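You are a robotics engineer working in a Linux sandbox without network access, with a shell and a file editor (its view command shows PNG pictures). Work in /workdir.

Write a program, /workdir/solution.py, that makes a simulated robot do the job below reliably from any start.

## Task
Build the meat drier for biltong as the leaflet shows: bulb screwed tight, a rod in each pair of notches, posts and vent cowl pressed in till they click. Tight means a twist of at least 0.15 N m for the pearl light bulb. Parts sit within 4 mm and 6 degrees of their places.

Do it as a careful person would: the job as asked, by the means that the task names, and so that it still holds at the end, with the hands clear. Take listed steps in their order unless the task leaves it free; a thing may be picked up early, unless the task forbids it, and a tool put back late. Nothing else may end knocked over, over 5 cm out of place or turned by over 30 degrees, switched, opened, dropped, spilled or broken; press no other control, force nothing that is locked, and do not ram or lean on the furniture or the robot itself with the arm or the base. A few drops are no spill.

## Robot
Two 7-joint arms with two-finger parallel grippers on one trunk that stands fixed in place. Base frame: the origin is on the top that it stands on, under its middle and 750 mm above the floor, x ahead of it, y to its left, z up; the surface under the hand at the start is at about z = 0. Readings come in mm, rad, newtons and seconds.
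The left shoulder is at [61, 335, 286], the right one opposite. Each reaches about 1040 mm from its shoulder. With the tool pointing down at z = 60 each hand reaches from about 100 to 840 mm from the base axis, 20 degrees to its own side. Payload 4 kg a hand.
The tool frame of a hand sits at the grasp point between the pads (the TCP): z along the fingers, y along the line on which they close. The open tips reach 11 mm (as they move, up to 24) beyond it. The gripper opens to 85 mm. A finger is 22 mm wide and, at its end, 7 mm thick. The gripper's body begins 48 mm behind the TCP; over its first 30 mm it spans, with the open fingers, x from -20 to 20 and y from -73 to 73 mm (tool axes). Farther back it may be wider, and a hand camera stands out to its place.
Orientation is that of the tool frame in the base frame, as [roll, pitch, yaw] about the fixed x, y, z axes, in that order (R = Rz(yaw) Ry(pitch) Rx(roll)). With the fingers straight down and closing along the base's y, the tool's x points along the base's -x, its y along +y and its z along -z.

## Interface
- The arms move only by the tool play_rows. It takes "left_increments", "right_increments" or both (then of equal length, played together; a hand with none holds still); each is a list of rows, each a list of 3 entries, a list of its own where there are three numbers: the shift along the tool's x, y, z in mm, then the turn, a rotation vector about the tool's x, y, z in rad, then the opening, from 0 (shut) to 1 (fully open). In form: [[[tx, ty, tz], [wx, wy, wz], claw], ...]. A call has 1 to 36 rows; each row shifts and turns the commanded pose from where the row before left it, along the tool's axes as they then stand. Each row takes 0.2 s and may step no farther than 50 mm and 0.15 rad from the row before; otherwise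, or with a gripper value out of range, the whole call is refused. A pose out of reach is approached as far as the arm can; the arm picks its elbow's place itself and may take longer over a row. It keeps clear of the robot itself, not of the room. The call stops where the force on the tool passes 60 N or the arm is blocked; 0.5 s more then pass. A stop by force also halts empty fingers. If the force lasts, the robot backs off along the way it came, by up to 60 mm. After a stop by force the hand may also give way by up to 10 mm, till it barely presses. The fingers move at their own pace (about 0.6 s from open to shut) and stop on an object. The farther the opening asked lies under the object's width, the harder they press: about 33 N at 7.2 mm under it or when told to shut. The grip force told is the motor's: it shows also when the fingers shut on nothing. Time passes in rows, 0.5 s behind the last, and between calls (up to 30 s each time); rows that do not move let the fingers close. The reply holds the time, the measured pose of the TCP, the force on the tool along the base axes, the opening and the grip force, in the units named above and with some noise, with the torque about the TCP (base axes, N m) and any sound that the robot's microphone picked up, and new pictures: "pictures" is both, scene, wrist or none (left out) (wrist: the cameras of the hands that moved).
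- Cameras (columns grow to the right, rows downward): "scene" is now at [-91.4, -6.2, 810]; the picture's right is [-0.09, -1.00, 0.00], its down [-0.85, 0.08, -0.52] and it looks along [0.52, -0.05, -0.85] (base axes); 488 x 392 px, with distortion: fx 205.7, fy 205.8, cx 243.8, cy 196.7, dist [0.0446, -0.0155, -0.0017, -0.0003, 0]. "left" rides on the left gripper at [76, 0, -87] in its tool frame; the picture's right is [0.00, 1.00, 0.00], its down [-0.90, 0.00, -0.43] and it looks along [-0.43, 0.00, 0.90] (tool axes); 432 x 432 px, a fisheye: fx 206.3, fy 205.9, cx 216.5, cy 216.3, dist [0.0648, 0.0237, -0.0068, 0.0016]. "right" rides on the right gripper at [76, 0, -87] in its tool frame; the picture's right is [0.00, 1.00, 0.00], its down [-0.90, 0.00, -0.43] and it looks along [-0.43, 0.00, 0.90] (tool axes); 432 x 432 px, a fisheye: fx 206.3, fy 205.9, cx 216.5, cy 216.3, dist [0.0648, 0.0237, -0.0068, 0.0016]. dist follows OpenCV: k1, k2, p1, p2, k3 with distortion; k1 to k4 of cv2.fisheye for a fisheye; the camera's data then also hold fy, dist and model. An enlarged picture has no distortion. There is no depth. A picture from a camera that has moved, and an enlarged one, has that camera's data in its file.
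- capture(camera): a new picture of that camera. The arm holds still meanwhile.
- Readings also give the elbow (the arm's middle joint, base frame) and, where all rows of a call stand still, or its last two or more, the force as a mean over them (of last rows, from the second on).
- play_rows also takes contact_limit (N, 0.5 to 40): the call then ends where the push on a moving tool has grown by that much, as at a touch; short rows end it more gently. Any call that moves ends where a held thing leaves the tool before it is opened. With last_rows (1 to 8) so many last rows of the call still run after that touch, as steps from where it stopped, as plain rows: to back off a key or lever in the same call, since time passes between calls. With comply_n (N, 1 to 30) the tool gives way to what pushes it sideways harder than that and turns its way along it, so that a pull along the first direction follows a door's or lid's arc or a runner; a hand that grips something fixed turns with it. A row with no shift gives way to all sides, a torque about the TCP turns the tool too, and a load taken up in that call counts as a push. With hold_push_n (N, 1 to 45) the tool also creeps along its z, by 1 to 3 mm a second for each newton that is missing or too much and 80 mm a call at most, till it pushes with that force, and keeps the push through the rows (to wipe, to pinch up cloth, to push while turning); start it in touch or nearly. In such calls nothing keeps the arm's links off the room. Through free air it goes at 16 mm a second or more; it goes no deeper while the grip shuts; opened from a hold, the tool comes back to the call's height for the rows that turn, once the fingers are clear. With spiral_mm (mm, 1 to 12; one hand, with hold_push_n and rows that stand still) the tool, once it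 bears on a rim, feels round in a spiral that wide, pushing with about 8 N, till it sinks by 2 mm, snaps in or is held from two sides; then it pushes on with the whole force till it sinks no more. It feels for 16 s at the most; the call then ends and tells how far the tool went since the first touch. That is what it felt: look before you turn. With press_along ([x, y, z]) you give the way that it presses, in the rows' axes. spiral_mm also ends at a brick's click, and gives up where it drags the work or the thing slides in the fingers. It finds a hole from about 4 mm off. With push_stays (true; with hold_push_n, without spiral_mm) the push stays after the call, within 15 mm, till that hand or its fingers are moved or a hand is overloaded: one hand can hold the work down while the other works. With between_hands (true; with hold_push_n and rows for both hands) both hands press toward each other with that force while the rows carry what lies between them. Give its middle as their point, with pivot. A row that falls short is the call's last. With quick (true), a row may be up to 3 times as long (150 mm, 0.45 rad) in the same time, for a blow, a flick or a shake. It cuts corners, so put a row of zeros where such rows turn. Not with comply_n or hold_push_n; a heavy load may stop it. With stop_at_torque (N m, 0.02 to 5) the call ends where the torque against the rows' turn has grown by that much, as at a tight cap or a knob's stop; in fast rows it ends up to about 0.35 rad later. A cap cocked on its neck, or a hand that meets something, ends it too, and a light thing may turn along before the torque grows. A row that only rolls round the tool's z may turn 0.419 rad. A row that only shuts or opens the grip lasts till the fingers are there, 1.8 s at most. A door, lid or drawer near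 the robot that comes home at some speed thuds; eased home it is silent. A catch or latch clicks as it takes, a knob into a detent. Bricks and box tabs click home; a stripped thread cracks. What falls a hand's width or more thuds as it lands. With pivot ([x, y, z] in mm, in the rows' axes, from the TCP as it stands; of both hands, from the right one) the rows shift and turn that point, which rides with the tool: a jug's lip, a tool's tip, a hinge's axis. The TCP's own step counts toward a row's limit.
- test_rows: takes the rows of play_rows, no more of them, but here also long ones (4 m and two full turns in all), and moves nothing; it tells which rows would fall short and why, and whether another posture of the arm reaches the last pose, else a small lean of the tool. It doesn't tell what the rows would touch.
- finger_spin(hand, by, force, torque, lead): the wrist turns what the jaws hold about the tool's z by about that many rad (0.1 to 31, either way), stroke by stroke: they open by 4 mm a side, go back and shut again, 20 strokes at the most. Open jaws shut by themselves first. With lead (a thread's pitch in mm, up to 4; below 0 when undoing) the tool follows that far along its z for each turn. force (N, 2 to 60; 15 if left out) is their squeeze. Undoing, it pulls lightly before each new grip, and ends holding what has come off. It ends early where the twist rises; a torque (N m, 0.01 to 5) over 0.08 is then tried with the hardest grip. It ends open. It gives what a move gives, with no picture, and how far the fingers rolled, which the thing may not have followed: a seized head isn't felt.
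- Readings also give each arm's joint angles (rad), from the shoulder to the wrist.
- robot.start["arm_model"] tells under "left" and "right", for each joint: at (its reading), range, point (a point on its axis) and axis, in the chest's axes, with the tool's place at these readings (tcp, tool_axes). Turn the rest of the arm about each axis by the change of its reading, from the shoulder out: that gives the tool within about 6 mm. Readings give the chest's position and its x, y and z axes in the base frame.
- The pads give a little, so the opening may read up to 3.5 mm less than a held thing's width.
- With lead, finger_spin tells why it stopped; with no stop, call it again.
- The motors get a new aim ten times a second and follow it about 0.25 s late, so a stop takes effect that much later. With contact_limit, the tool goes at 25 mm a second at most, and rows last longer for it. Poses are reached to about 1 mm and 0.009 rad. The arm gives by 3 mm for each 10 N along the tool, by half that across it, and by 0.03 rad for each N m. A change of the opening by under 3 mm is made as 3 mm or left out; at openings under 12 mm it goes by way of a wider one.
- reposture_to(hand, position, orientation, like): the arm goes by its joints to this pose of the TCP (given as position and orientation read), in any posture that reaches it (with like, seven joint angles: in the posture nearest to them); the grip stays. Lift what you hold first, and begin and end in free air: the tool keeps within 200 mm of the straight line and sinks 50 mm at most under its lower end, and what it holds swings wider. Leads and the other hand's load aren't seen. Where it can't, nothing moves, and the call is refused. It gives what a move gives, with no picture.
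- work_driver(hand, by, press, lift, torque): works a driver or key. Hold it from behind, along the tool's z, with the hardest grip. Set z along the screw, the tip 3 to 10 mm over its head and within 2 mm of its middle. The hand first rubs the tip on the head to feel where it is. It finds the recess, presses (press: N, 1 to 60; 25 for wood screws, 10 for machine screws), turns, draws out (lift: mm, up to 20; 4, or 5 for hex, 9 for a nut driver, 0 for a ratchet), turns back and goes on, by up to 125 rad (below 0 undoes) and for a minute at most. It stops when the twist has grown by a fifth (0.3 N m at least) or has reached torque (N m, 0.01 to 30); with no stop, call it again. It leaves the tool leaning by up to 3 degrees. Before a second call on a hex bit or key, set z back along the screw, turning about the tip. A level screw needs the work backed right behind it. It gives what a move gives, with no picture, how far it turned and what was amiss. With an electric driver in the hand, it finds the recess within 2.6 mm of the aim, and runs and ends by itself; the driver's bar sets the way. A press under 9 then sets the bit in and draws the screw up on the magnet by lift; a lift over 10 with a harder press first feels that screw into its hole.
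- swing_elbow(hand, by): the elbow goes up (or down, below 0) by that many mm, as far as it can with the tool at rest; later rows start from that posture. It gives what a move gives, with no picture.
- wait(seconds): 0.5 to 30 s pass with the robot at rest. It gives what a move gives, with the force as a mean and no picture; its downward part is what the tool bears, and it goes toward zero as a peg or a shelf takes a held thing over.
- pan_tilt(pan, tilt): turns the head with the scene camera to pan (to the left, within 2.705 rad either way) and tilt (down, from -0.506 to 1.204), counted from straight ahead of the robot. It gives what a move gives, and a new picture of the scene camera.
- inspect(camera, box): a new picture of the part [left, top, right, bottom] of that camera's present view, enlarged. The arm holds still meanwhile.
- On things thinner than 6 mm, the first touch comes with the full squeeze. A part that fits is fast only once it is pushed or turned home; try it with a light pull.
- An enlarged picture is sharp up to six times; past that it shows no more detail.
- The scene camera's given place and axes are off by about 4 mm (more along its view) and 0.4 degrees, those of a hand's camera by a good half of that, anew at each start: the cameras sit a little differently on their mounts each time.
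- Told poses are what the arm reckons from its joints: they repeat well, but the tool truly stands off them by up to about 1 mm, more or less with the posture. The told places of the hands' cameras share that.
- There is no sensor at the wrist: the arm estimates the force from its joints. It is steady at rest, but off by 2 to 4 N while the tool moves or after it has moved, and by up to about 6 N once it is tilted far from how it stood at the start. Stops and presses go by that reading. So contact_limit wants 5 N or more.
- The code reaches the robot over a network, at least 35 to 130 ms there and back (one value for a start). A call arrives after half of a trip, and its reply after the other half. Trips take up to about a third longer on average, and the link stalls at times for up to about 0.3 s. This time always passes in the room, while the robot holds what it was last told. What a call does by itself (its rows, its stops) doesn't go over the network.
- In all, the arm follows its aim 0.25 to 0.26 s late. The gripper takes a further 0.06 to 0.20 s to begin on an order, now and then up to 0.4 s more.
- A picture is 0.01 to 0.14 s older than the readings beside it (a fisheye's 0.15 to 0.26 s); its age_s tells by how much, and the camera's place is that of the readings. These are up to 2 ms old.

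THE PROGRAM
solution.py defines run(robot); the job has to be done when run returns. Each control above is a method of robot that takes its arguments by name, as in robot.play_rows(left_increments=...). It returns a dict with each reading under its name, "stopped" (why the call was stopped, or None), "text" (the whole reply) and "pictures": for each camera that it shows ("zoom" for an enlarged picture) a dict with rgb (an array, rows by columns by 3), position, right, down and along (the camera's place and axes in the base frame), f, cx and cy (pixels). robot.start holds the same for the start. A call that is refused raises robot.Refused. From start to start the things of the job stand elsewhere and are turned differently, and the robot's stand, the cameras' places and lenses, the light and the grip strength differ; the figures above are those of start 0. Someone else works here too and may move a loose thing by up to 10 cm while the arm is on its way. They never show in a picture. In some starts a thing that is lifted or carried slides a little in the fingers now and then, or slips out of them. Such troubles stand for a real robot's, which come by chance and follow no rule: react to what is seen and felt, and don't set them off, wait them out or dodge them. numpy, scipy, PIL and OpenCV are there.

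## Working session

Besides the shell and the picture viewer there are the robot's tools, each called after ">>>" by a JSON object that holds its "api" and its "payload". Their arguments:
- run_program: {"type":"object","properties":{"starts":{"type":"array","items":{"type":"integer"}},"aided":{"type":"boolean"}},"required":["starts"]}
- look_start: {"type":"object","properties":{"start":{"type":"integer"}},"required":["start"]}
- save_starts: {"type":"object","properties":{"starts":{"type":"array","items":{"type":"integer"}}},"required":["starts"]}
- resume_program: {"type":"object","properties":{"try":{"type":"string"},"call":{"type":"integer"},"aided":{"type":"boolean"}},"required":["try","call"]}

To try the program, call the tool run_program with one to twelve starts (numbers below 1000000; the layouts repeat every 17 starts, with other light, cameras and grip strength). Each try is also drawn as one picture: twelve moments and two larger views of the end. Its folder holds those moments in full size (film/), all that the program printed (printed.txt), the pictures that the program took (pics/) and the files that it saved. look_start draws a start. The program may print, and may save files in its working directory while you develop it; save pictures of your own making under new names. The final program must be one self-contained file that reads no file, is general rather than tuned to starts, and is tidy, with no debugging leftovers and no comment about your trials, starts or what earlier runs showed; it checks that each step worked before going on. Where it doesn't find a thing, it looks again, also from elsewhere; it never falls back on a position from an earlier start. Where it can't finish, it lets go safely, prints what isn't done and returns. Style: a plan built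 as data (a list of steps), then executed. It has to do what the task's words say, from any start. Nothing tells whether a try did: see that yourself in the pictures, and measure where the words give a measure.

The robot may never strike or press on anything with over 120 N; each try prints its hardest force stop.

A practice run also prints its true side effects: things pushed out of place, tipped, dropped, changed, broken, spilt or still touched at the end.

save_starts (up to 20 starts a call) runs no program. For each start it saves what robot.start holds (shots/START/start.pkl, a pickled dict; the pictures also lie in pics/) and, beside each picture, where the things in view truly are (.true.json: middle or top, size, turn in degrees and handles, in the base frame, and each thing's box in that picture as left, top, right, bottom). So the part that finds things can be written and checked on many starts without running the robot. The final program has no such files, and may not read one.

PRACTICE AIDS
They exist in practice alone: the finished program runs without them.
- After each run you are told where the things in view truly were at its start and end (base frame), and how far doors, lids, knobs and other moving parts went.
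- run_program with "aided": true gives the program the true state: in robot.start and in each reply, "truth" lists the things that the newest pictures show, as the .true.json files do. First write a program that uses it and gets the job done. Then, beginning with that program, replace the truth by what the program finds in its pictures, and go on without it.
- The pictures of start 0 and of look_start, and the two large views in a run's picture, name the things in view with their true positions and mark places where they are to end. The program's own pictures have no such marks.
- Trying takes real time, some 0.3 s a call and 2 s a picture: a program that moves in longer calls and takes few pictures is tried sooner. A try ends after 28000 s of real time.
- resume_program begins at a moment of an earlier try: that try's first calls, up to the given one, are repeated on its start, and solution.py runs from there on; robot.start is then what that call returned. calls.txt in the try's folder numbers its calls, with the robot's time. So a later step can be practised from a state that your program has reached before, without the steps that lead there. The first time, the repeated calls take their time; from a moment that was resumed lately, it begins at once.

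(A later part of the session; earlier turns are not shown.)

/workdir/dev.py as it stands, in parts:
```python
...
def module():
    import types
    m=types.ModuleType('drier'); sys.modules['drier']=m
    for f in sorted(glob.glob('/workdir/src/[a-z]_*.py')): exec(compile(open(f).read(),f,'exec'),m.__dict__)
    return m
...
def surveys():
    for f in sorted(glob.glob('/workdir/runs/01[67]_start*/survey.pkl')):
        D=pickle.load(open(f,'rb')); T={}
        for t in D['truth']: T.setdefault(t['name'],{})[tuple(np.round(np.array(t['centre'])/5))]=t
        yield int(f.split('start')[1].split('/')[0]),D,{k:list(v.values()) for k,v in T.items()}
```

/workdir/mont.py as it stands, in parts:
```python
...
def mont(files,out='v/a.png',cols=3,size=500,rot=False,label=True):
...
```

```bash
cd /workdir; cat src/b_shapes.py; cat t5.py; cat solution.py
```

```text
# ---------------------------------------------------------------- shapes

def block(low, high, step=4):
    """Points on the faces of a box."""
    points = lattice(*(spread(a, b, step) if b > a else [a] for a, b in zip(low, high)))
    return points[np.any(np.isclose(points, low) | np.isclose(points, high), axis=1)]


def corners(low, high):
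    return lattice(*zip(low, high))


def circle(radius, z, count=32):
    t = np.arange(count) * 2 * np.pi / count
    return np.column_stack([radius * np.cos(t), radius * np.sin(t), np.full(count, z)])


def oblong(half_x, half_y, z, x=0, y=0):
    return np.array([[x + a * half_x, y + b * half_y, z] for a, b in ((1, 1), (-1, 1), (-1, -1), (1, -1))])


def lathe(profile, step=None):
    """Points on the surface that a profile of (radius, z) sweeps; with a step, filled in between."""
    profile = np.array(profile, float)
    if step:
        profile = np.vstack([a + (b - a) * spread(0, 1, step / np.linalg.norm(b - a))[:, None]
                             for a, b in zip(profile, profile[1:])])
    return np.vstack([circle(radius, z, 40) for radius, z in profile])


def pieces(starts, ends, step=8):
    """Lines cut into short pieces, as an array of (start, end)."""
    counts = np.ceil(np.linalg.norm(ends - starts, axis=1) / step + 1e-6).astype(int)
    line = np.repeat(np.arange(len(counts)), counts)
    part = np.arange(len(line)) - np.repeat(np.cumsum(counts) - counts, counts)
    way = (ends - starts)[line] / counts[line, None]
    first = starts[line] + way * part[:, None]
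    return np.stack([first, first + way], axis=1)


def mark(points, facing=Z, closed=True):
    """A line that shows from the side that it faces, as an array of (start, end, facing)."""
    points = np.array(points, float)
    cut = pieces(points, np.roll(points, -1, 0)) if closed else pieces(points[:-1], points[1:])
    return np.concatenate([cut, np.broadcast_to(facing, (len(cut), 1, 3))], axis=1)


class Shape:
    """What shows of a thing: the outline of its convex hulls, its marks, and the colour at some spots."""

    def __init__(self, hulls=(), marks=(), colour=None, spots=()):
        self.hulls, self.colour, self.spots = hulls, colour, np.array(spots, float)
        self.marks = np.concatenate(marks) if marks else np.zeros((0, 3, 3))
        points = np.vstack([*hulls, self.marks[:, 0]])
        self.middle = (points.min(0) + points.max(0)) / 2
        self.radius = np.linalg.norm(points - self.middle, axis=1).max()

    def lines(self, eye):
        """The short pieces of edge that show from a point."""
        shown = [self.marks[np.einsum('ij,ij->i', eye - self.marks[:, 0], self.marks[:, 2]) >= 0, :2]]
        axes = turn(swing(Z, self.middle - eye + 1e-6))[:3, :3]

        def flat(points):
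            local = (points - eye) @ axes
            return (1000 * local[:, :2] / np.maximum(local[:, 2:], 1)).astype(np.float32)

        rims = [hull[cv2.convexHull(flat(hull), returnPoints=False)[:, 0]] for hull in self.hulls]
        for rim in rims:
            cut = pieces(rim, np.roll(rim, -1, 0))
            for other in (flat(r) for r in rims if r is not rim):
                cut = cut[[cv2.pointPolygonTest(other, p, False) < 0 for p in flat(cut.mean(1)).tolist()]]
            shown.append(cut)
        return np.concatenate(shown)

    def sample(self, picture, pose, count):
        """Points spread evenly along the edges in a picture, their normals there, and the length shown in px."""
        cut = self.lines(apply(inverse(pose), picture.eye))
        cut = cut[picture.shows(apply(pose, cut.mean(1)))]
        run = np.diff(picture.project(apply(pose, cut)), axis=1)[:, 0]
        length = np.linalg.norm(run, axis=1)
        total = length.sum()
        if total < 12:
            return None
        along = (np.arange(count) + .5) * total / count
        index = np.searchsorted(np.cumsum(length), along)
        part = 1 - (np.cumsum(length)[index] - along) / length[index]
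        points = cut[index, 0] + (cut[index, 1] - cut[index, 0]) * part[:, None]
        return points, unit(run[index]) @ np.array([[0., 1], [-1, 0]]), total


def hand_boxes(width):
    """The hand at an opening, as boxes (pose, half sizes) in the tool frame."""
    def link(a, b, half_x, half_thick):
        (ya, za), (yb, zb) = a, b
        pose = moved(turn(X * np.degrees(np.arctan2(ya - yb, zb - za))), (0, (ya + yb) / 2, (za + zb) / 2))
        return pose, np.array([half_x, half_thick, np.hypot(ya - yb, za - zb) / 2])

    half, tip = width / 2, finger_tip(width)
    elbow = np.interp(width, (0, 40, 85), (56, 62, 63)), np.interp(width, (0, 40, 85), (-61, -73, -87))
    boxes = [(shift(0, 0, -63), np.array([20, 30, 15])), (shift(0, 0, -108), np.array([37, 42, 32])),
             (shift(76, 0, -100) @ turn(Y * -25), np.array([18, 20, 14]))]
    for side in (1, -1):
        for a, b, half_x, half_thick in (((half + 3.6, tip), (half + 3.6, tip - 38), 11, 3.6),
                                         ((half + 6, tip - 22), (half + 26, tip - 52), 13, 6),
                                         ((half + 26, tip - 47), elbow, 13, 6),
                                         ((half + 8, tip - 40), (14, -77), 19.5, 6.5)):
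            boxes.append(link((side * a[0], a[1]), (side * b[0], b[1]), half_x, half_thick))
    return boxes


def finger_tip(width):
    """How far the finger tips reach beyond the TCP at an opening."""
    return np.sqrt(57.5 ** 2 - (width / 2 - 5.7) ** 2) - 33


def hand_points(width):
    boxes = hand_boxes(width) + [(shift(40, 0, -125), np.array([40, 20, 12]))]
    return np.vstack([apply(pose, block(-half, half, 7 if half[1] < 7 else 16)) for pose, half in boxes]
                     + [circle(48, z, 16) for z in range(-140, -340, -25)])


# The board's and the base's frames lie in the middle of their top faces, the bulb's in the middle of its
# globe, the rod's in its middle, and those of all other parts in the middle of their undersides.
BOARD_HALF, BOARD_THICK = (440, 170), 12
BASE_HALF, BASE_THICK = (112, 82), 28
HOLES = [(x, y) for x in (-90, 90) for y in (-60, 60)]
HOLE_DEPTH, POST_LENGTH, PANEL_HEIGHT, NOTCH_DEPTH = 18, 218, 198, 24
NOTCHES = (-30, 0, 30)
GLOBE = [(22.5 * np.sin(t), 22.5 * np.cos(t)) for t in np.radians(np.arange(0, 181, 12))]
GLASS = GLOBE[:11] + [(13.2, -24)]
CAP = [(13, -24), (13, -42), (7, -47.5)]
GUARD = [(28.3, 0), (28.3, 86), (27.2, 89.5), (0, 94)]
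COWL_HEAD = [(27.5, 9), (28, 22), (26, 25.3), (20, 28.3), (11, 30.3), (0, 31)]
COWL_STEM = [(19, 0), (20.5, 9)]


def checker(z, x=0, y=0):
    """The pattern on a post's top."""
    return [mark(oblong(4, 4, z, x, y))] + [mark(oblong(2.55, 2.55, z, x + a, y + b))
                                            for a in (-6.55, 6.55) for b in (-6.55, 6.55)]


def panel_marks(half, notches):
    top = [(half, PANEL_HEIGHT)]
    for x in notches[::-1]:
        side = [(8.5, PANEL_HEIGHT), (4.5, PANEL_HEIGHT - 7), (4.5, PANEL_HEIGHT - NOTCH_DEPTH)]
        top += [(x + a, z) for a, z in side] + [(x - a, z) for a, z in side[::-1]]
    top += [(-half, PANEL_HEIGHT)]
    marks = []
    for y in (-1.5, 1.5):
        marks.append(mark([(x, y, z) for x, z in top + [(-half, 8), (3 - half, 0), (half - 3, 0), (half, 8)]], Y * y))
        for x in (-half, half):
            marks.append(mark([(x, y, 8), (x, y, PANEL_HEIGHT)], X * x, closed=False))
    flats = [(a, b) for (a, za), (b, zb) in zip(top, top[1:]) if za == zb == PANEL_HEIGHT]
    return marks + [mark(oblong((a - b) / 2, 1.5, PANEL_HEIGHT, (a + b) / 2)) for a, b in flats]


BOARD = Shape(marks=[mark(oblong(*BOARD_HALF, 0))])
LEAFLET_CORNERS = np.array([(-210, -75, 4), (210, -75, 4), (210, 76, 265), (-210, 76, 265)])
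LEAFLET = Shape(marks=[mark(LEAFLET_CORNERS, np.zeros(3))], colour='pale',
                spots=[(x, -75 + 151 * t, 4 + 261 * t) for x in (-205, -70, 70, 205) for t in (.02, .5, .98)])
HOLDER_MARKS = [mark(circle(19.1, 28)), mark(circle(14.7, 28))]
HOLDER = Shape(marks=HOLDER_MARKS, colour='pale', spots=circle(16.7, 28, 8))
BASE = Shape(marks=[mark(oblong(*BASE_HALF, 0))] + [mark(oblong(10.55, 10.55, 0, x, y)) for x, y in HOLES],
             colour='wood', spots=oblong(60, 55, 0))
FRAME = Shape(marks=[m for x, y in HOLES for m in checker(POST_LENGTH - HOLE_DEPTH, x, y)])
RING = Shape(marks=[mark(circle(20.3, 14.5)), mark(circle(15, 14.5))], colour='wood', spots=circle(17.6, 14.5, 8))
BALL = Shape([lathe(GLOBE)], colour='pale', spots=np.vstack([circle(14, 0, 8), [(0, 0, 0)]]))
BULB = Shape([lathe(GLASS), lathe(CAP)], colour='pale', spots=circle(12, 0, 6))
GUARD_SHAPE = Shape([lathe(GUARD)], [mark(circle(27.2, 89.5))], 'grey', circle(14, 92, 6))
POST = Shape([corners((-10, -10, 0), (10, 10, POST_LENGTH - 5))], checker(POST_LENGTH))
END_PANEL = Shape(marks=panel_marks(55, NOTCHES), colour='pale',
                  spots=[(x, 0, PANEL_HEIGHT - 3) for x in (-46, -15, 15, 46)])
PANE = Shape(marks=panel_marks(85, ()))
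ROD = Shape([lathe([(4, -102), (4, 102)])], [mark(circle(4, z, 12), np.zeros(3)) for z in (-102, 102) * 3],
            'brown', Z * spread(-98, 98, 28)[:, None])
COLLAR_MARKS = [mark(circle(27, 33)), mark(circle(21.5, 33))]
COLLAR = Shape(marks=COLLAR_MARKS, colour='wood', spots=circle(40, 20, 8))
LID = Shape(marks=COLLAR_MARKS + [mark(oblong(*BASE_HALF, 16.6))], colour='wood', spots=oblong(95, 65, 16.6))
COWL = Shape([lathe(COWL_HEAD), lathe(COWL_STEM)], colour='red', spots=circle(17, 22, 8))


# ---------------------------------------------------------------- matching shapes to pictures

def rate(shape, pose, pictures, blur, turns=None, shifts=np.zeros((1, 3)), count=100):
    """How well a shape matches the pictures, from about 0 to 1, after each of some small turns and shifts."""
    total, weight, hue = 0, 25, 0
    for picture in pictures:
        sample = shape.sample(picture, pose, count)
        if sample is None:
            continue
        points, normals, length = sample

        def pixels(local):
            world = apply(pose, local)
            return picture.project((world if turns is None else world @ turns.transpose(0, 2, 1)) + shifts[:, None])

        edges = picture.edges(blur * picture.scale(apply(pose, points.mean(0))))
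        match = (picture.at(edges, pixels(points)) * (normals @ (1, -1j)) ** 2).real.mean(1)
        if shape.colour:
            spots = shape.spots[picture.shows(apply(pose, shape.spots))]
            if len(spots):
                match *= .3 + .7 * picture.at(picture.likeness(shape.colour), pixels(spots)).mean(1)
        share = min(length, 100 + length / 4)
        total, weight = total + match * share, weight + share
    return total / weight + np.zeros(len(shifts))


def quality(shape, pose, pictures, blur=.5):
    return rate(shape, pose, pictures, blur, count=200)[0]


def narrow(shape, pose, pictures, doubt, pivot=None, rounds=8, finest=.4):
    """The best pose near a guess, by a random search that narrows down.

    doubt holds the likely shifts and turns along the axes of pivot (by default level, at the shape's middle)."""
    pivot = frame(apply(pose, shape.middle)) if pivot is None else pivot
    random = np.random.default_rng(0)
    axes, root = pivot[:3, :3], np.diag(np.array(doubt, float))
    for _ in range(rounds):
        steps = random.standard_normal((300, 6)) @ root
        steps[0] = 0
        turns = Rotation.from_rotvec(np.radians(steps[:, 3:]) @ axes.T).as_matrix()
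        shifts = pivot[:3, 3] + steps[:, :3] @ axes.T - turns @ pivot[:3, 3]
        sizes = np.sort(steps.std(0) * np.r_[1, 1, 1, [shape.radius / 80] * 3])
        scores = rate(shape, pose, pictures, np.clip(sizes[-2] / 2, finest, 4), turns, shifts, 80)
        order = np.argsort(-scores)
        best = order[0]
        change = frame(shifts[best], turns[best])
        pose, pivot = change @ pose, frame(apply(change, pivot[:3, 3]), axes)
        near = steps[order[:25]] - steps[best]
        values, vectors = np.linalg.eigh(.5 * near.T @ near / len(near) + .1 * root.T @ root)
        root = (vectors * np.sqrt(np.maximum(values, 0))).T
    return pose


def trace(picture, pixels, normals, reach):
    """The offset along each normal to the clearest edge nearby, and that edge's weight."""
    offsets = np.arange(-np.ceil(reach) - 2, np.ceil(reach) + 2.1, .5)
    tangents = normals @ np.array([[0., -1], [1, 0]])
    profile = 0
    for along in (-3, -1.5, 0, 1.5, 3):
        at = ((pixels + along * tangents)[:, None] + offsets[:, None] * normals[:, None]).astype(np.float32)
        profile = profile + cv2.remap(picture.tones, at[..., 0], at[..., 1], cv2.INTER_LINEAR) / 5
    slope = np.linalg.norm(ndimage.gaussian_filter1d(profile, 1.6, axis=1, order=1), axis=2) * 2
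    peaks = (slope[:, 1:-1] > slope[:, :-2]) & (slope[:, 1:-1] >= slope[:, 2:])
    merit = peaks * slope[:, 1:-1] / (slope[:, 1:-1] + .25) * np.exp(-(offsets[1:-1] / reach) ** 2)
    row, best = np.arange(len(pixels)), merit.argmax(1) + 1
    before, peak, after = (slope[row, best + i] for i in (-1, 0, 1))
    fraction = np.clip((after - before) / (2 * (2 * peak - before - after) + 1e-9), -.5, .5)
    return offsets[best] + fraction / 2, peaks[row, best - 1] * peak ** 2 / (peak ** 2 + .15 ** 2)


def solve(shape, pictures, arrange, doubt, reach):
    """Least squares on traced edges. arrange(values) sets things up and gives the shape's pose."""
    doubt = np.array(doubt, float)
    values = np.zeros(len(doubt))
    for near in (reach, reach * .7, reach * .5, reach * .35, reach * .25):
        pose, found = arrange(values * doubt), []
        for picture in pictures:
            sample = shape.sample(picture, pose, 250)
            if sample is not None:
                points, normals, length = sample
                pixels = picture.project(apply(pose, points))
                wide = np.clip(near * picture.scale(apply(pose, points.mean(0))), 1.5, 20)
                offsets, weights = trace(picture, pixels, normals, wide)
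                found.append((picture, points, normals, pixels + normals * offsets[:, None],
                              weights * min(1, length / 1500), wide / 2.5))
        if not found:
            break

        def misses(trial):
            placed = arrange(trial * doubt)
            return np.concatenate([((picture.project(apply(placed, points)) - pixels) * normals).sum(1)
                                   for picture, points, normals, pixels, _, _ in found])

        miss = misses(values)
        slopes = np.column_stack([(misses(values + step) - miss) / 1e-3 for step in np.eye(len(doubt)) * 1e-3])
        weights = np.concatenate([f[4] for f in found])
        widths = np.concatenate([np.full(len(f[4]), f[5]) for f in found])
        step = np.zeros(len(doubt))
        for _ in range(6):
            trust = slopes.T * (weights / (1 + ((miss + slopes @ step) / widths) ** 2) / 4)
            step = -np.linalg.solve(trust @ slopes + np.eye(len(doubt)), trust @ miss + values)
        values = values + step
    return arrange(values * doubt)


def polish(shape, pose, pictures, doubt, pivot=None, reach=1.5):
    pivot = frame(apply(pose, shape.middle)) if pivot is None else pivot
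    return solve(shape, pictures, lambda by: nudged(pivot, by) @ inverse(pivot) @ pose, doubt, reach)


def locate(shape, pose, pictures, doubt, pivot=None):
    """The pose of a shape near a guess, and how well it matches there."""
    pose = polish(shape, narrow(shape, pose, pictures, doubt, pivot), pictures, doubt, pivot)
    return pose, quality(shape, pose, pictures)


def scan(shape, pictures, places, attitudes, keep, apart, blur=2.5):
    """The best matching poses, some way apart, among all places (n x 3) and attitudes (poses at the origin)."""
    _, tiles = np.unique(places[:, :2] // 90, axis=0, return_inverse=True)
    scores = np.zeros((len(places), len(attitudes)))
    for tile in range(tiles.max() + 1):
        inside = tiles.ravel() == tile
        middle = places[inside].mean(0)
        for index, attitude in enumerate(attitudes):
            pose = moved(attitude, middle)
            aim = apply(pose, shape.middle)
            near = sorted((p for p in pictures if p.shows(aim[None])[0]), key=lambda p: -p.scale(aim))[:4]
            if near:
                scores[inside, index] = rate(shape, pose, near, blur, shifts=places[inside] - middle, count=50)
    best, found = scores.max(1), []
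    while len(found) < keep and best.max() > 0:
        index = best.argmax()
        found.append(moved(attitudes[scores[index].argmax()], places[index]))
        best[np.linalg.norm(places[:, :2] - places[index, :2], axis=1) < apart] = 0
    return found


def board_in(picture):
    """The pose of the big blue board that best matches a picture of the whole table, and how well it does."""
    cell, best = 8, (0, None)
    steps = np.arange(-1200, 1200, cell)
    size = tuple(2 * half // cell | 1 for half in BOARD_HALF)
    for yaw in range(0, 180, 3):
        points = apply(upright(Z * BOARD_THICK, yaw), lattice(steps, steps, [0]))
        blue = picture.at(picture.likeness('blue'), picture.project(points)) * picture.shows(points)
        blue = blue.reshape(len(steps), -1)
        inner = ndimage.uniform_filter(blue, size)
        score = 2 * inner - ndimage.uniform_filter(blue, np.add(size, 8))
        best = max(best, (score.max(), upright(points[score.argmax()], yaw)), key=lambda b: b[0])
    if best[1] is None:
        return None, 0
    return locate(BOARD, best[1], [picture], (6, 6, 0, 0, 0, 1.5))
import dev,time,mont,pickle,sys; dev.module()
from drier import *
from lib0 import W
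np.set_printoptions(precision=1,suppress=True,linewidth=170)
M=pickle.load(open('mounts.pkl','rb'))
which=sys.argv[1].split(',')
for s,D,T in dev.surveys():
    mount=M[s][0]; out=f'{s}'
    fish=[dev.pic(D[f's{k}'],mount) for k in range(5)]; zo=[dev.pic(D[f's{k}z{i}'],mount) for k in range(5) for i in (0,1)]
    P=fish+zo; board=upright(W(0,0,12),135)
    def places(z,m=0,step=3): return apply(board,lattice(spread(-440-m,440+m,step),spread(-170-m,170+m,step),[z]))
    def report(name,shape,found,doubt,truth,n):
        global out
        R=sorted((locate(shape,f,P,doubt) for f in found),key=lambda r:-r[1])
        out+=f' | {name} '+' '.join(f"{q:.2f}({min(np.linalg.norm(apply(p,shape.middle)[:2]-t['centre'][:2]) for t in T[truth]):.0f})" if truth in T else f'{q:.2f}' for p,q in R)+f' {time.time()-t0:.0f}s'
    for w in which:
        t0=time.time()
        if w=='board': b,q=board_in(dev.pic(D['scene'],hand=False)); out+=f' | board {b[:3,3]-board[:3,3]} {heading(b):.1f} {q:.2f} {time.time()-t0:.0f}s'
        if w=='base': report(w,HOLDER,scan(HOLDER,P,places(28),[np.eye(4)],2,30),(2,2,2,0,0,0),'drier base',1)
        if w=='ring': report(w,RING,scan(RING,P,places(0),[np.eye(4)],3,30),(2,2,0,0,0,0),'x',1)
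        if w=='lid': report(w,COLLAR,scan(COLLAR,P,places(0,50),[np.eye(4)],2,30),(2,2,2,0,0,0),'drier lid',1)
        if w=='guard': report(w,GUARD_SHAPE,scan(GUARD_SHAPE,P,places(0,50),[np.eye(4)],2,30),(2,2,2,0,0,0),'bulb guard',1)
        if w=='bulb': report(w,BALL,scan(BALL,P,places(22,120),[np.eye(4)],4,30),(3,3,10,0,0,0),'pearl light bulb',1)
        if w=='cowl': report(w,COWL,scan(COWL,P,places(-3,120),[np.eye(4)],3,30),(3,3,5,10,10,0),'vent cowl',1)
        if w=='post': report(w,POST,scan(POST,P,places(0,0,2.5),[turn(Z*135)],7,20,1.5),(1.5,1.5,0,0,0,1),'corner post',4)
        if w=='end': report(w,END_PANEL,scan(END_PANEL,P,places(0,0),[turn(Z*135),turn(Z*45)],5,25),(2,2,0,2,0,1),'end panel',2)
        if w=='pane': report(w,PANE,scan(PANE,P,places(0,0),[turn(Z*135),turn(Z*45)],6,25),(2,2,0,1.5,1.5,1),'clear side pane',2)
        if w=='rod': report(w,ROD,scan(ROD,P,places(16,0),[turn(Z*135)@turn(Y*90),turn(Z*45)@turn(Y*90)],5,35),(5,5,1,0,0,1),'hanging rod',3)
    print(out,flush=True)
    if len(sys.argv)>2 and s>=int(sys.argv[2]): break
import sys,os,pickle
sys.path.insert(0,'/workdir')
import dev
dev.module()
from drier import *
from lib0 import W,U,V
def run(robot):
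    sys.stdout=open('log.txt','w',buffering=1)
    D={}
    L=Arm(robot,'left'); A=Arm(robot,'right')
    L.go(moved(L.aim,Z*(380-L.aim[2,3]))); L.call('reposture_to',position=[330,520,380],orientation=[np.pi,0,np.pi-.35]) if 0 else None
    import lib1
    l=lib1.Arm(robot,'left'); l.read(L.reply); l.aim=(l.p,l.R); l.go(([330,520,380],lib1.down(-20)))
    A.go(moved(A.aim,Z*(400-A.aim[2,3])))
    h=hand_pose([420,-250,400],-135)
    A.call('reposture_to',position=list(h[:3,3]),orientation=list(Rotation.from_matrix(h[:3,:3]).as_euler('xyz')),like=[0.1,0.3,-0.4,1.3,0.1,1.6,0.4])
    print(A.reply['right_joint angles'],A.reply['right_elbow'])
    A.grip(85)
    def keep(n,pic): D[n]=dict(pic,tool=A.pose,width=A.width)
    r=robot.capture(camera='scene'); keep('scene',r['pictures']['scene']); D['truth']=robot.start['truth']+r['truth']
    def look(n,tiles):
        r=robot.capture(camera='right'); keep(n,r['pictures']['right']); D['truth']+=r['truth']
        for i,b in enumerate(tiles): keep(f'{n}z{i}',robot.inspect(camera='right',box=b)['pictures']['zoom'])
    for k,u in enumerate([-340,-170,0,170,340]):
        for z in range(400,250,-10):
            p=hand_pose(W(u+76,0,z),-225)
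            if A.reaches(p): break
        A.go(p,rest=1); print(k,z,A.short,A.reply['right_joint angles'],A.reply['right_elbow'],A.split(A.pose)[0]-A.bearing(A.wrist(A.pose)))
        look(f's{k}',[[80,40,230,190],[202,40,352,190]])
    def zoom(n,P,half):
        m=Picture(dict(D['s0'],position=apply(A.pose,[76,0,-87]),right=A.pose[:3,1],down=A.pose[:3,:3]@[-.9023,0,-.431],along=A.pose[:3,:3]@[-.431,0,.9023]),np.zeros(6))
        c=m.project(P); r=half/np.linalg.norm(P-m.eye)*206
        keep(n,robot.inspect(camera='right',box=[int(v) for v in np.clip(np.r_[c-r,c+r],0,432)])['pictures']['zoom'])
    B=W(0,65,40)
    for k,(yaw,lean) in enumerate([(-225,0*U),(-135,20*U),(-135,-15*V),(-45,0*U)]):
        R=hand_pose([0,0,0],yaw,lean); p=moved(R,B-apply(R,[76-50,0,-87+320]))
        A.go(moved(p,Z*0),rest=1); print('b',k,A.reaches(p),A.short,A.reply['right_joint angles'],A.reply['right_elbow'],A.split(A.pose)[0]-A.bearing(A.wrist(A.pose)))
        zoom(f'b{k}',B,125)
    pickle.dump(D,open('survey.pkl','wb'))
```

```bash
cd /workdir; cat exp2.py; cat lib0.py; cat mont.py; ls start0/pics; ls shots | tr '\n' ' '
```

```text
from exp1 import *
def setup(robot):
    L=Arm(robot,'left'); A=Arm(robot,'right')
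    L.go((L.p+[0,0,30],None),([330,520,380],down(-20)))
    A.go((A.p*[1,1,0]+Z*400,None))
    A.posture([450,-200,400],down(-45),[-0.4,0.5,-0.8,1.3,0.4,1.6,1.4])
    return L,A
def put(A,tip,P,R):
    A.exact(P-R@tip,R)
    for i in range(2):
        e=P-(A.p+A.R@tip); e[2]=0
        if np.abs(e).max()<.55: break
        A.go((A.aim[0]+e,A.aim[1]),tail=1,free=False)
    print('put err',np.round(P-(A.p+A.R@tip),2))
def posts(A,ks=range(4)):
    R=down(-45)
    for k in ks:
        u=[230,286,342,398][k]; hu,hv=[(-90,125),(90,125),(-90,5),(90,5)][k]
        t=W(u,-125,230)
        A.go((W(120,-80,280),R),(t+Z*32,R),claw=40); A.exact(t+Z*30,R); A.cap(f'pv{k}'); A.go((t-Z*42,R),step=15,tail=1); 
        tip=A.R.T@(W(u,-125,12)-A.p); tip[1]=0
        A.grip(0,'grip post'); A.cap(f'pg{k}'); print('tip',tip)
        z=188+34
        A.go((W(u,-125,z),R),step=10,tag='lift')
        way=[W(u,-75,z),W(160,-75,z),W(150,-60,z)]
        if hv>60 and hu<0: way+=[W(140,5,z),W(-90,5,z)]
        elif hv>60: way+=[W(150,hv,z)]
        else: way+=[W(150,-35,z),W(hu,-35,z)]
        A.go(*[(p,R) for p in way+[W(hu,hv,z)]],step=25,tag='carried')
        put(A,tip,W(hu,hv,44),R); A.cap(f'p{k}c'); A.zoom(W(hu,hv,42),22,f'p{k}a'); A.scene(W(hu,hv,130),130,f'p{k}s')
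        A.go((A.aim[0]-Z*26,A.aim[1]),step=3,contact_limit=8,tag='post down',free=False)
        if A.p[2]-tip[2]>36:
            A.go(A.aim,tail=2,hold_push_n=12,spiral_mm=4,tag='spiral')
        A.go(A.aim,tail=9,hold_push_n=25,tag='push')
        A.grip(40,'open'); A.go((W(hu,hv,290),R),step=20)
def panels(A,ks=range(4)):
    for k in ks:
        u=[221,276.3,337,396.5][k]; hu,hv=[(-90,65),(90,65),(0,125),(0,5)][k]; yaw=[-135,-135,-45,-45][k]
        R=down(-135); t=W(u,60,210)
        A.go((A.aim[0]*[1,1,0]+Z*300,None),(W(u,60,290),R),claw=22); A.exact(t+Z*45,R); A.cap(f'qv{k}'); A.go((t-Z*30,R),step=15,tail=1)
        tip=A.R.T@(W(u,60,12)-A.p); tip[1]=0
        A.grip(0,'grip panel')
        A.go((t+Z*10,R),step=10,tag='lift'); A.go((W(u,60,420),R),step=20); R=down(yaw)
        A.go((W(hu,hv,420),R),step=25,turn=.1,tag='carried'); put(A,tip,W(hu,hv,244),R)
        A.cap(f'q{k}c'); A.zoom(A.p+R@[55 if k<2 else 85,0,172],22,f'q{k}a'); A.scene(W(hu,hv,330),150,f'q{k}s')
        A.go((A.aim[0]-Z*35,A.aim[1]),step=3,contact_limit=6,tag='panel in',free=False)
        if A.last['stopped']: return
        A.go((W(hu,hv,225),R),step=15,tag='panel slide')
        A.go((W(hu,hv,195),R),step=3,contact_limit=8,tag='panel down')
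        A.grip(22); A.go((W(hu,hv,300),R),step=20)
def views(A,name):
    for i,(u,v,z,yaw) in enumerate([(-60,65,330,-45),(0,0,340,-135)]):
        A.go((W(u,v,z),down(yaw)),tail=1); A.cap(f'{name}{i}'); A.zoom(W(0,65,235),130,f'{name}{i}z')
    A.scene(W(0,65,140),170,f'{name}s')
def tilt(R,axis,deg): return Rot.from_rotvec(np.array(axis)*np.radians(deg)).as_matrix()@R
def panels2(A,ks=range(4)):
    for k in ks:
        u=[221,276.3,337,396.5][k]; hu,hv=[(90,65),(-90,65),(0,125),(0,5)][k]; yaw=[-135,-135,-45,-45][k]
        n=[U,-U,V,-V][k]
        R=down(-135); t=W(u,60,210)
        A.go((A.aim[0]*[1,1,0]+Z*300,None),(W(u,60,290),R),claw=18); A.exact(t+Z*45,R); A.cap(f'qv{k}'); A.go((t-Z*33,R),step=10,tail=1,contact_limit=10)
        tip=A.R.T@(W(u,60,12)-A.p); tip[1]=0
        A.grip(0,'grip panel'); A.cap(f'qg{k}'); A.zoom(A.p+A.R@[45,0,-33],35,f'qg{k}z')
        z=50+tip[2]
        A.go((W(u,60,z),R),step=10,tag='lift'); R2=down(yaw)
        way=[[],[(W(170,60,z),R),(W(170,-85,z),R),(W(-150,-85,z),R),(W(-150,65,z),R)],[(W(225,60,z),R),(W(225,60,z),R2),(W(225,180,z),R2),(W(0,180,z),R2)],[(W(225,60,z),R),(W(225,60,z),R2),(W(225,-52,z),R2),(W(0,-52,z),R2)]][k]
        for w in way+[(W(hu,hv,z)+n*35,R2)]:
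            A.go(w,step=20,turn=.1,tag='carry')
            if A.width<1 or A.last['stopped']: return
        A.cap(f'ql{k}'); A.zoom(A.p+A.R@[45,0,-33],35,f'ql{k}z'); A.scene(A.p-Z*70,150,f'ql{k}s')
        R3=tilt(R2,np.cross(n,Z),5); b=W(hu,hv,50)+n*35
        A.go((b-R3@tip,R3),step=10); A.go((b+Z*198-R3@tip,R3),step=20,tag='raised')
        if A.width<1:
            A.scene(W(hu,hv,130),170,f'drop{k}s'); A.grip(40); A.cap(f'drop{k}'); return
        R=R2
        put(A,tip,W(hu,hv,245),R)
        A.cap(f'q{k}c'); A.zoom(A.p+A.R@[45,0,-33],35,f'q{k}z'); A.zoom(A.p+R@[55 if k<2 else 85,0,172],22,f'q{k}a'); A.scene(W(hu,hv,330),150,f'q{k}s')
        A.go((A.aim[0]-Z*35,A.aim[1]),step=3,contact_limit=6,tag='panel in',free=False)
        if A.last['stopped']: return
        A.go((W(hu,hv,225),R),step=15,tag='panel slide')
        A.go((W(hu,hv,195),R),step=3,contact_limit=8,tag='panel down')
        A.grip(18); A.go((W(hu,hv,300),R),step=20)
    return True
def lid(A):
    t=truth(A,'drier lid')[0]; c=np.array(t['centre']); c[2]=49; y=(t['yaw']+180)%180-180
    R=down(y); A.go((A.aim[0]*[1,1,0]+Z*320,None),(c*[1,1,0]+[-60,0,300],R),claw=75); A.go((c+Z*60,R),step=25); A.exact(c+Z*30,R); A.cap('lv'); A.go((c,R),step=5,contact_limit=8,tag='lid down')
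    A.grip(0,'grip lid'); A.cap('lg'); A.go((c+Z*30,R),step=10,tag='lift'); A.go((c+[-30,0,250],R),step=20,tag='raised'); A.scene(A.p,150,'ls'); A.cap('lr')
    R=down(-45); A.go((W(0,65,300),R),step=20,turn=.1,tag='over'); A.exact(W(0,65,295),R); A.cap('lo'); A.scene(W(0,65,240),150,'los')
    A.go((W(0,65,250),R),step=3,contact_limit=8,tag='lid set'); A.grip(75); A.go((W(0,65,350),R),step=20); A.cap('le'); A.scene(W(0,65,240),150,'les')
def cowl(A):
    t=truth(A,'vent cowl')[0]; c=np.array(t['centre']); c[2]=40
    R=down(-10); A.go((c*[1,1,0]+[-60,20,340],R),claw=80); A.go((c+Z*60,R),step=25); A.exact(c+Z*40,R); A.cap('cv'); A.go((c,R),step=5,contact_limit=8,tag='cowl down')
    A.grip(45,'grip cowl'); A.cap('cg'); A.go((c+Z*30,R),step=10,tag='lift'); A.go((c+[-40,20,290],R),step=20,tag='raised'); A.scene(A.p,60,'cs')
    R=down(-45); A.go((W(0,65,325),R),step=20,turn=.1,tag='over'); A.exact(W(0,65,315),R); A.cap('co'); A.scene(W(0,65,280),60,'cos')
    A.go((W(0,65,270),R),step=3,contact_limit=8,tag='cowl set'); A.go(A.aim,tail=9,hold_push_n=25,tag='push'); A.grip(80); A.go((W(0,65,370),R),step=20); A.cap('ce'); A.scene(W(0,65,240),150,'ces')
import numpy as np, cv2, pickle, os
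from scipy.spatial.transform import Rotation as Rot
def Rz(a): return Rot.from_euler('z',a,degrees=True).as_matrix()
def Ry(a): return Rot.from_euler('y',a,degrees=True).as_matrix()
def Rx(a): return Rot.from_euler('x',a,degrees=True).as_matrix()
DOWN=np.diag([-1.,1,-1])
def down(yaw,lean=0): return Rz(yaw)@Ry(lean)@DOWN
class Bot:
    def __init__(s,robot):
        s.r=robot; s.last=robot.start; s.claw={'left':1.,'right':1.}; s.n=0
    def pose(s,h):
        return np.array(s.last[h+'_position']), Rot.from_euler('xyz',s.last[h+'_orientation']).as_matrix()
    def move(s,h,p,R=None,claw=None,step=40,rstep=0.14,**kw):
        p0,R0=s.pose(h)
        p=np.array(p,float)
        if R is None: R=R0
        if claw is not None: s.claw[h]=claw
        w=Rot.from_matrix(R0.T@R).as_rotvec()
        n=int(max(1,np.ceil(np.linalg.norm(p-p0)/step),np.ceil(np.linalg.norm(w)/rstep)))
        rows=[];Rc=R0
        for i in range(n):
            rows.append([list(Rc.T@(p-p0)/n),list(w/n),s.claw[h]])
            Rc=Rc@Rot.from_rotvec(w/n).as_matrix()
        for i in range(0,n,36):
            s.last=s.r.play_rows(**{h+'_increments':rows[i:i+36]},**kw)
        print(h,'->',np.round(p,1),'at',s.last[h+'_position'],s.last['stopped'],s.last[h+'_joint angles'])
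        return s.last
    def save(s,name,pic):
        pickle.dump(pic,open(name+'.pkl','wb'))
        cv2.imwrite(name+'.png',pic['rgb'][...,::-1])
    def cap(s,cam,name):
        r=s.r.capture(camera=cam); s.save(name,r['pictures'][cam]); return r
    def zoom(s,cam,box,name):
        r=s.r.inspect(camera=cam,box=box); s.save(name,r['pictures']['zoom']); return r
def look_pose(cam_pos,target,roll_up=(0,0,1)):
    a=np.array(target,float)-cam_pos; a/=np.linalg.norm(a)
    r=np.cross(a,roll_up); r/=np.linalg.norm(r); d=np.cross(a,r)
    C=np.array([[0,1,0],[-0.9023,0,-0.431],[-0.431,0,0.9023]]).T
    R=np.array([r,d,a]).T@C.T
    return np.array(cam_pos)-R@np.array([76,0,-87.]),R

O=np.array([484.7,-94.9,0]); U=np.array([-1,1,0])/2**.5; V=np.array([-1,-1,0])/2**.5
def W(u,v,z): return O+u*U+v*V+np.array([0,0,z])
def project(pic,P):
    P=np.atleast_2d(P)-pic['position']
    x,y,z=P@pic['right'],P@pic['down'],P@pic['along']
    m=pic.get('model'); d=pic.get('dist')
    if m=='fisheye':
        r=np.hypot(x,y); t=np.arctan2(r,z)
        s=t*(1+d[0]*t**2+d[1]*t**4+d[2]*t**6+d[3]*t**8)/np.maximum(r,1e-9); a,b=x*s,y*s
    else:
        a,b=x/z,y/z
        if m=='radial':
            r2=a*a+b*b; k=1+d[0]*r2+d[1]*r2**2+d[4]*r2**3
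            a,b=a*k+2*d[2]*a*b+d[3]*(r2+2*a*a),b*k+d[2]*(r2+2*b*b)+2*d[3]*a*b
    return np.stack([pic['f']*a+pic['cx'],pic.get('fy',pic['f'])*b+pic['cy']],1)
def campic(b,h):
    p,R=b.pose(h); m=dict(b.r.start['pictures'][h])
    m['position']=p+R@np.array([76,0,-87.]); m['right']=R@[0,1,0]; m['down']=R@[-.9023,0,-.431]; m['along']=R@[-.431,0,.9023]
    return m
def zoom_at(b,h,P,half,name):
    m=campic(b,h); c=project(m,P)[0]; d=np.linalg.norm(P-m['position']); r=max(half/d*206,8)
    box=[int(max(0,c[0]-r)),int(max(0,c[1]-r)),int(min(432,c[0]+r)),int(min(432,c[1]+r))]
    res=b.zoom(h,box,name); z=res['pictures']['zoom']; print(name,box,res['text'][:12],z['f'],z['cx'],z['cy'],z['along'])
import cv2,numpy as np,sys,glob
def mont(files,out='v/a.png',cols=3,size=500,rot=False,label=True):
    ims=[]
    for f in files:
        im=cv2.imread(f) if isinstance(f,str) else f
        if rot: im=im[::-1,::-1]
        s=size/max(im.shape[:2])
        im=cv2.resize(im,None,fx=s,fy=s,interpolation=cv2.INTER_CUBIC if s>1 else cv2.INTER_AREA)
        c=np.zeros((size,size,3),np.uint8); c[:im.shape[0],:im.shape[1]]=im[:size,:size]
        if label and isinstance(f,str): cv2.putText(c,f.split('/')[-1][:-4],(3,14),0,0.5,(0,255,255),1)
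        ims.append(c)
    while len(ims)%cols: ims.append(ims[0]*0)
    cv2.imwrite(out,np.vstack([np.hstack(ims[i:i+cols]) for i in range(0,len(ims),cols)]))
if __name__=='__main__':
    mont(sys.argv[3:],cols=int(sys.argv[1]),size=int(sys.argv[2]))
000_left.json
000_left.png
000_right.json
000_right.png
000_scene.json
000_scene.png
0 1 10 11 12 13 14 15 16 2 3 4 5 6 7 8 9 
```

View /workdir/start0/pics/000_scene.png

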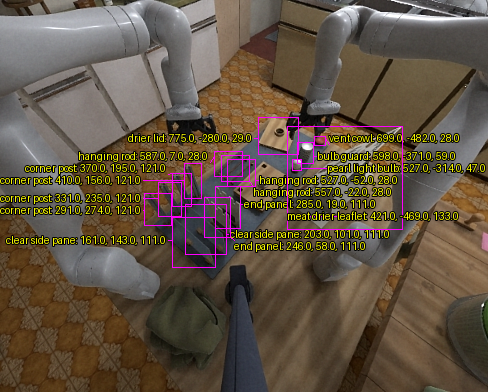

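```bash
cd /workdir; cat > v1.py <<'E'
import dev,mont,sys,pickle; dev.module()
import numpy as np
want=int(sys.argv[1])
for s,D,T in dev.surveys():
    if s!=want: continue
    ims=[D[k]['rgb'][...,::-1].copy() for k in ['scene','s0','s1','s2','s3','s4']]
    mont.mont(ims,cols=3,size=600)
    ims=[D[f's{k}z{i}']['rgb'][...,::-1].copy() for k in range(5) for i in (0,1)]
    print(ims[0].shape)
    mont.mont(ims,out='v/b.png',cols=4,size=450)
    for k,v in T.items(): print(k,[(np.round(t['centre']).tolist(),t.get('yaw')) for t in v])
E
python3 v1.py 22
```

```text
(432, 432, 3)
bulb guard [([608.0, -405.0, 59.0], 45.0)]
end panel [([285.0, 19.0, 111.0], 135.0), ([246.0, 58.0, 111.0], 135.0)]
clear side pane [([203.0, 101.0, 111.0], 135.0), ([161.0, 143.0, 111.0], 135.0)]
hanging rod [([527.0, -52.0, 28.0], 135.0), ([557.0, -22.0, 28.0], 135.0), ([587.0, 7.0, 28.0], 135.0)]
drier lid [([732.0, -272.0, 29.0], 135.0)]
pearl light bulb [([569.0, -352.0, 31.0], -94.0)]
corner post [([410.0, 156.0, 121.0], 135.0), ([370.0, 195.0, 121.0], 135.0), ([331.0, 235.0, 121.0], 135.0), ([291.0, 274.0, 121.0], 135.0)]
vent cowl [([740.0, -483.0, 22.0], -52.0)]
meat drier leaflet [([436.0, -474.0, 133.0], 140.0)]
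drier base [([438.0, -141.0, 40.0], 135.0)]
```

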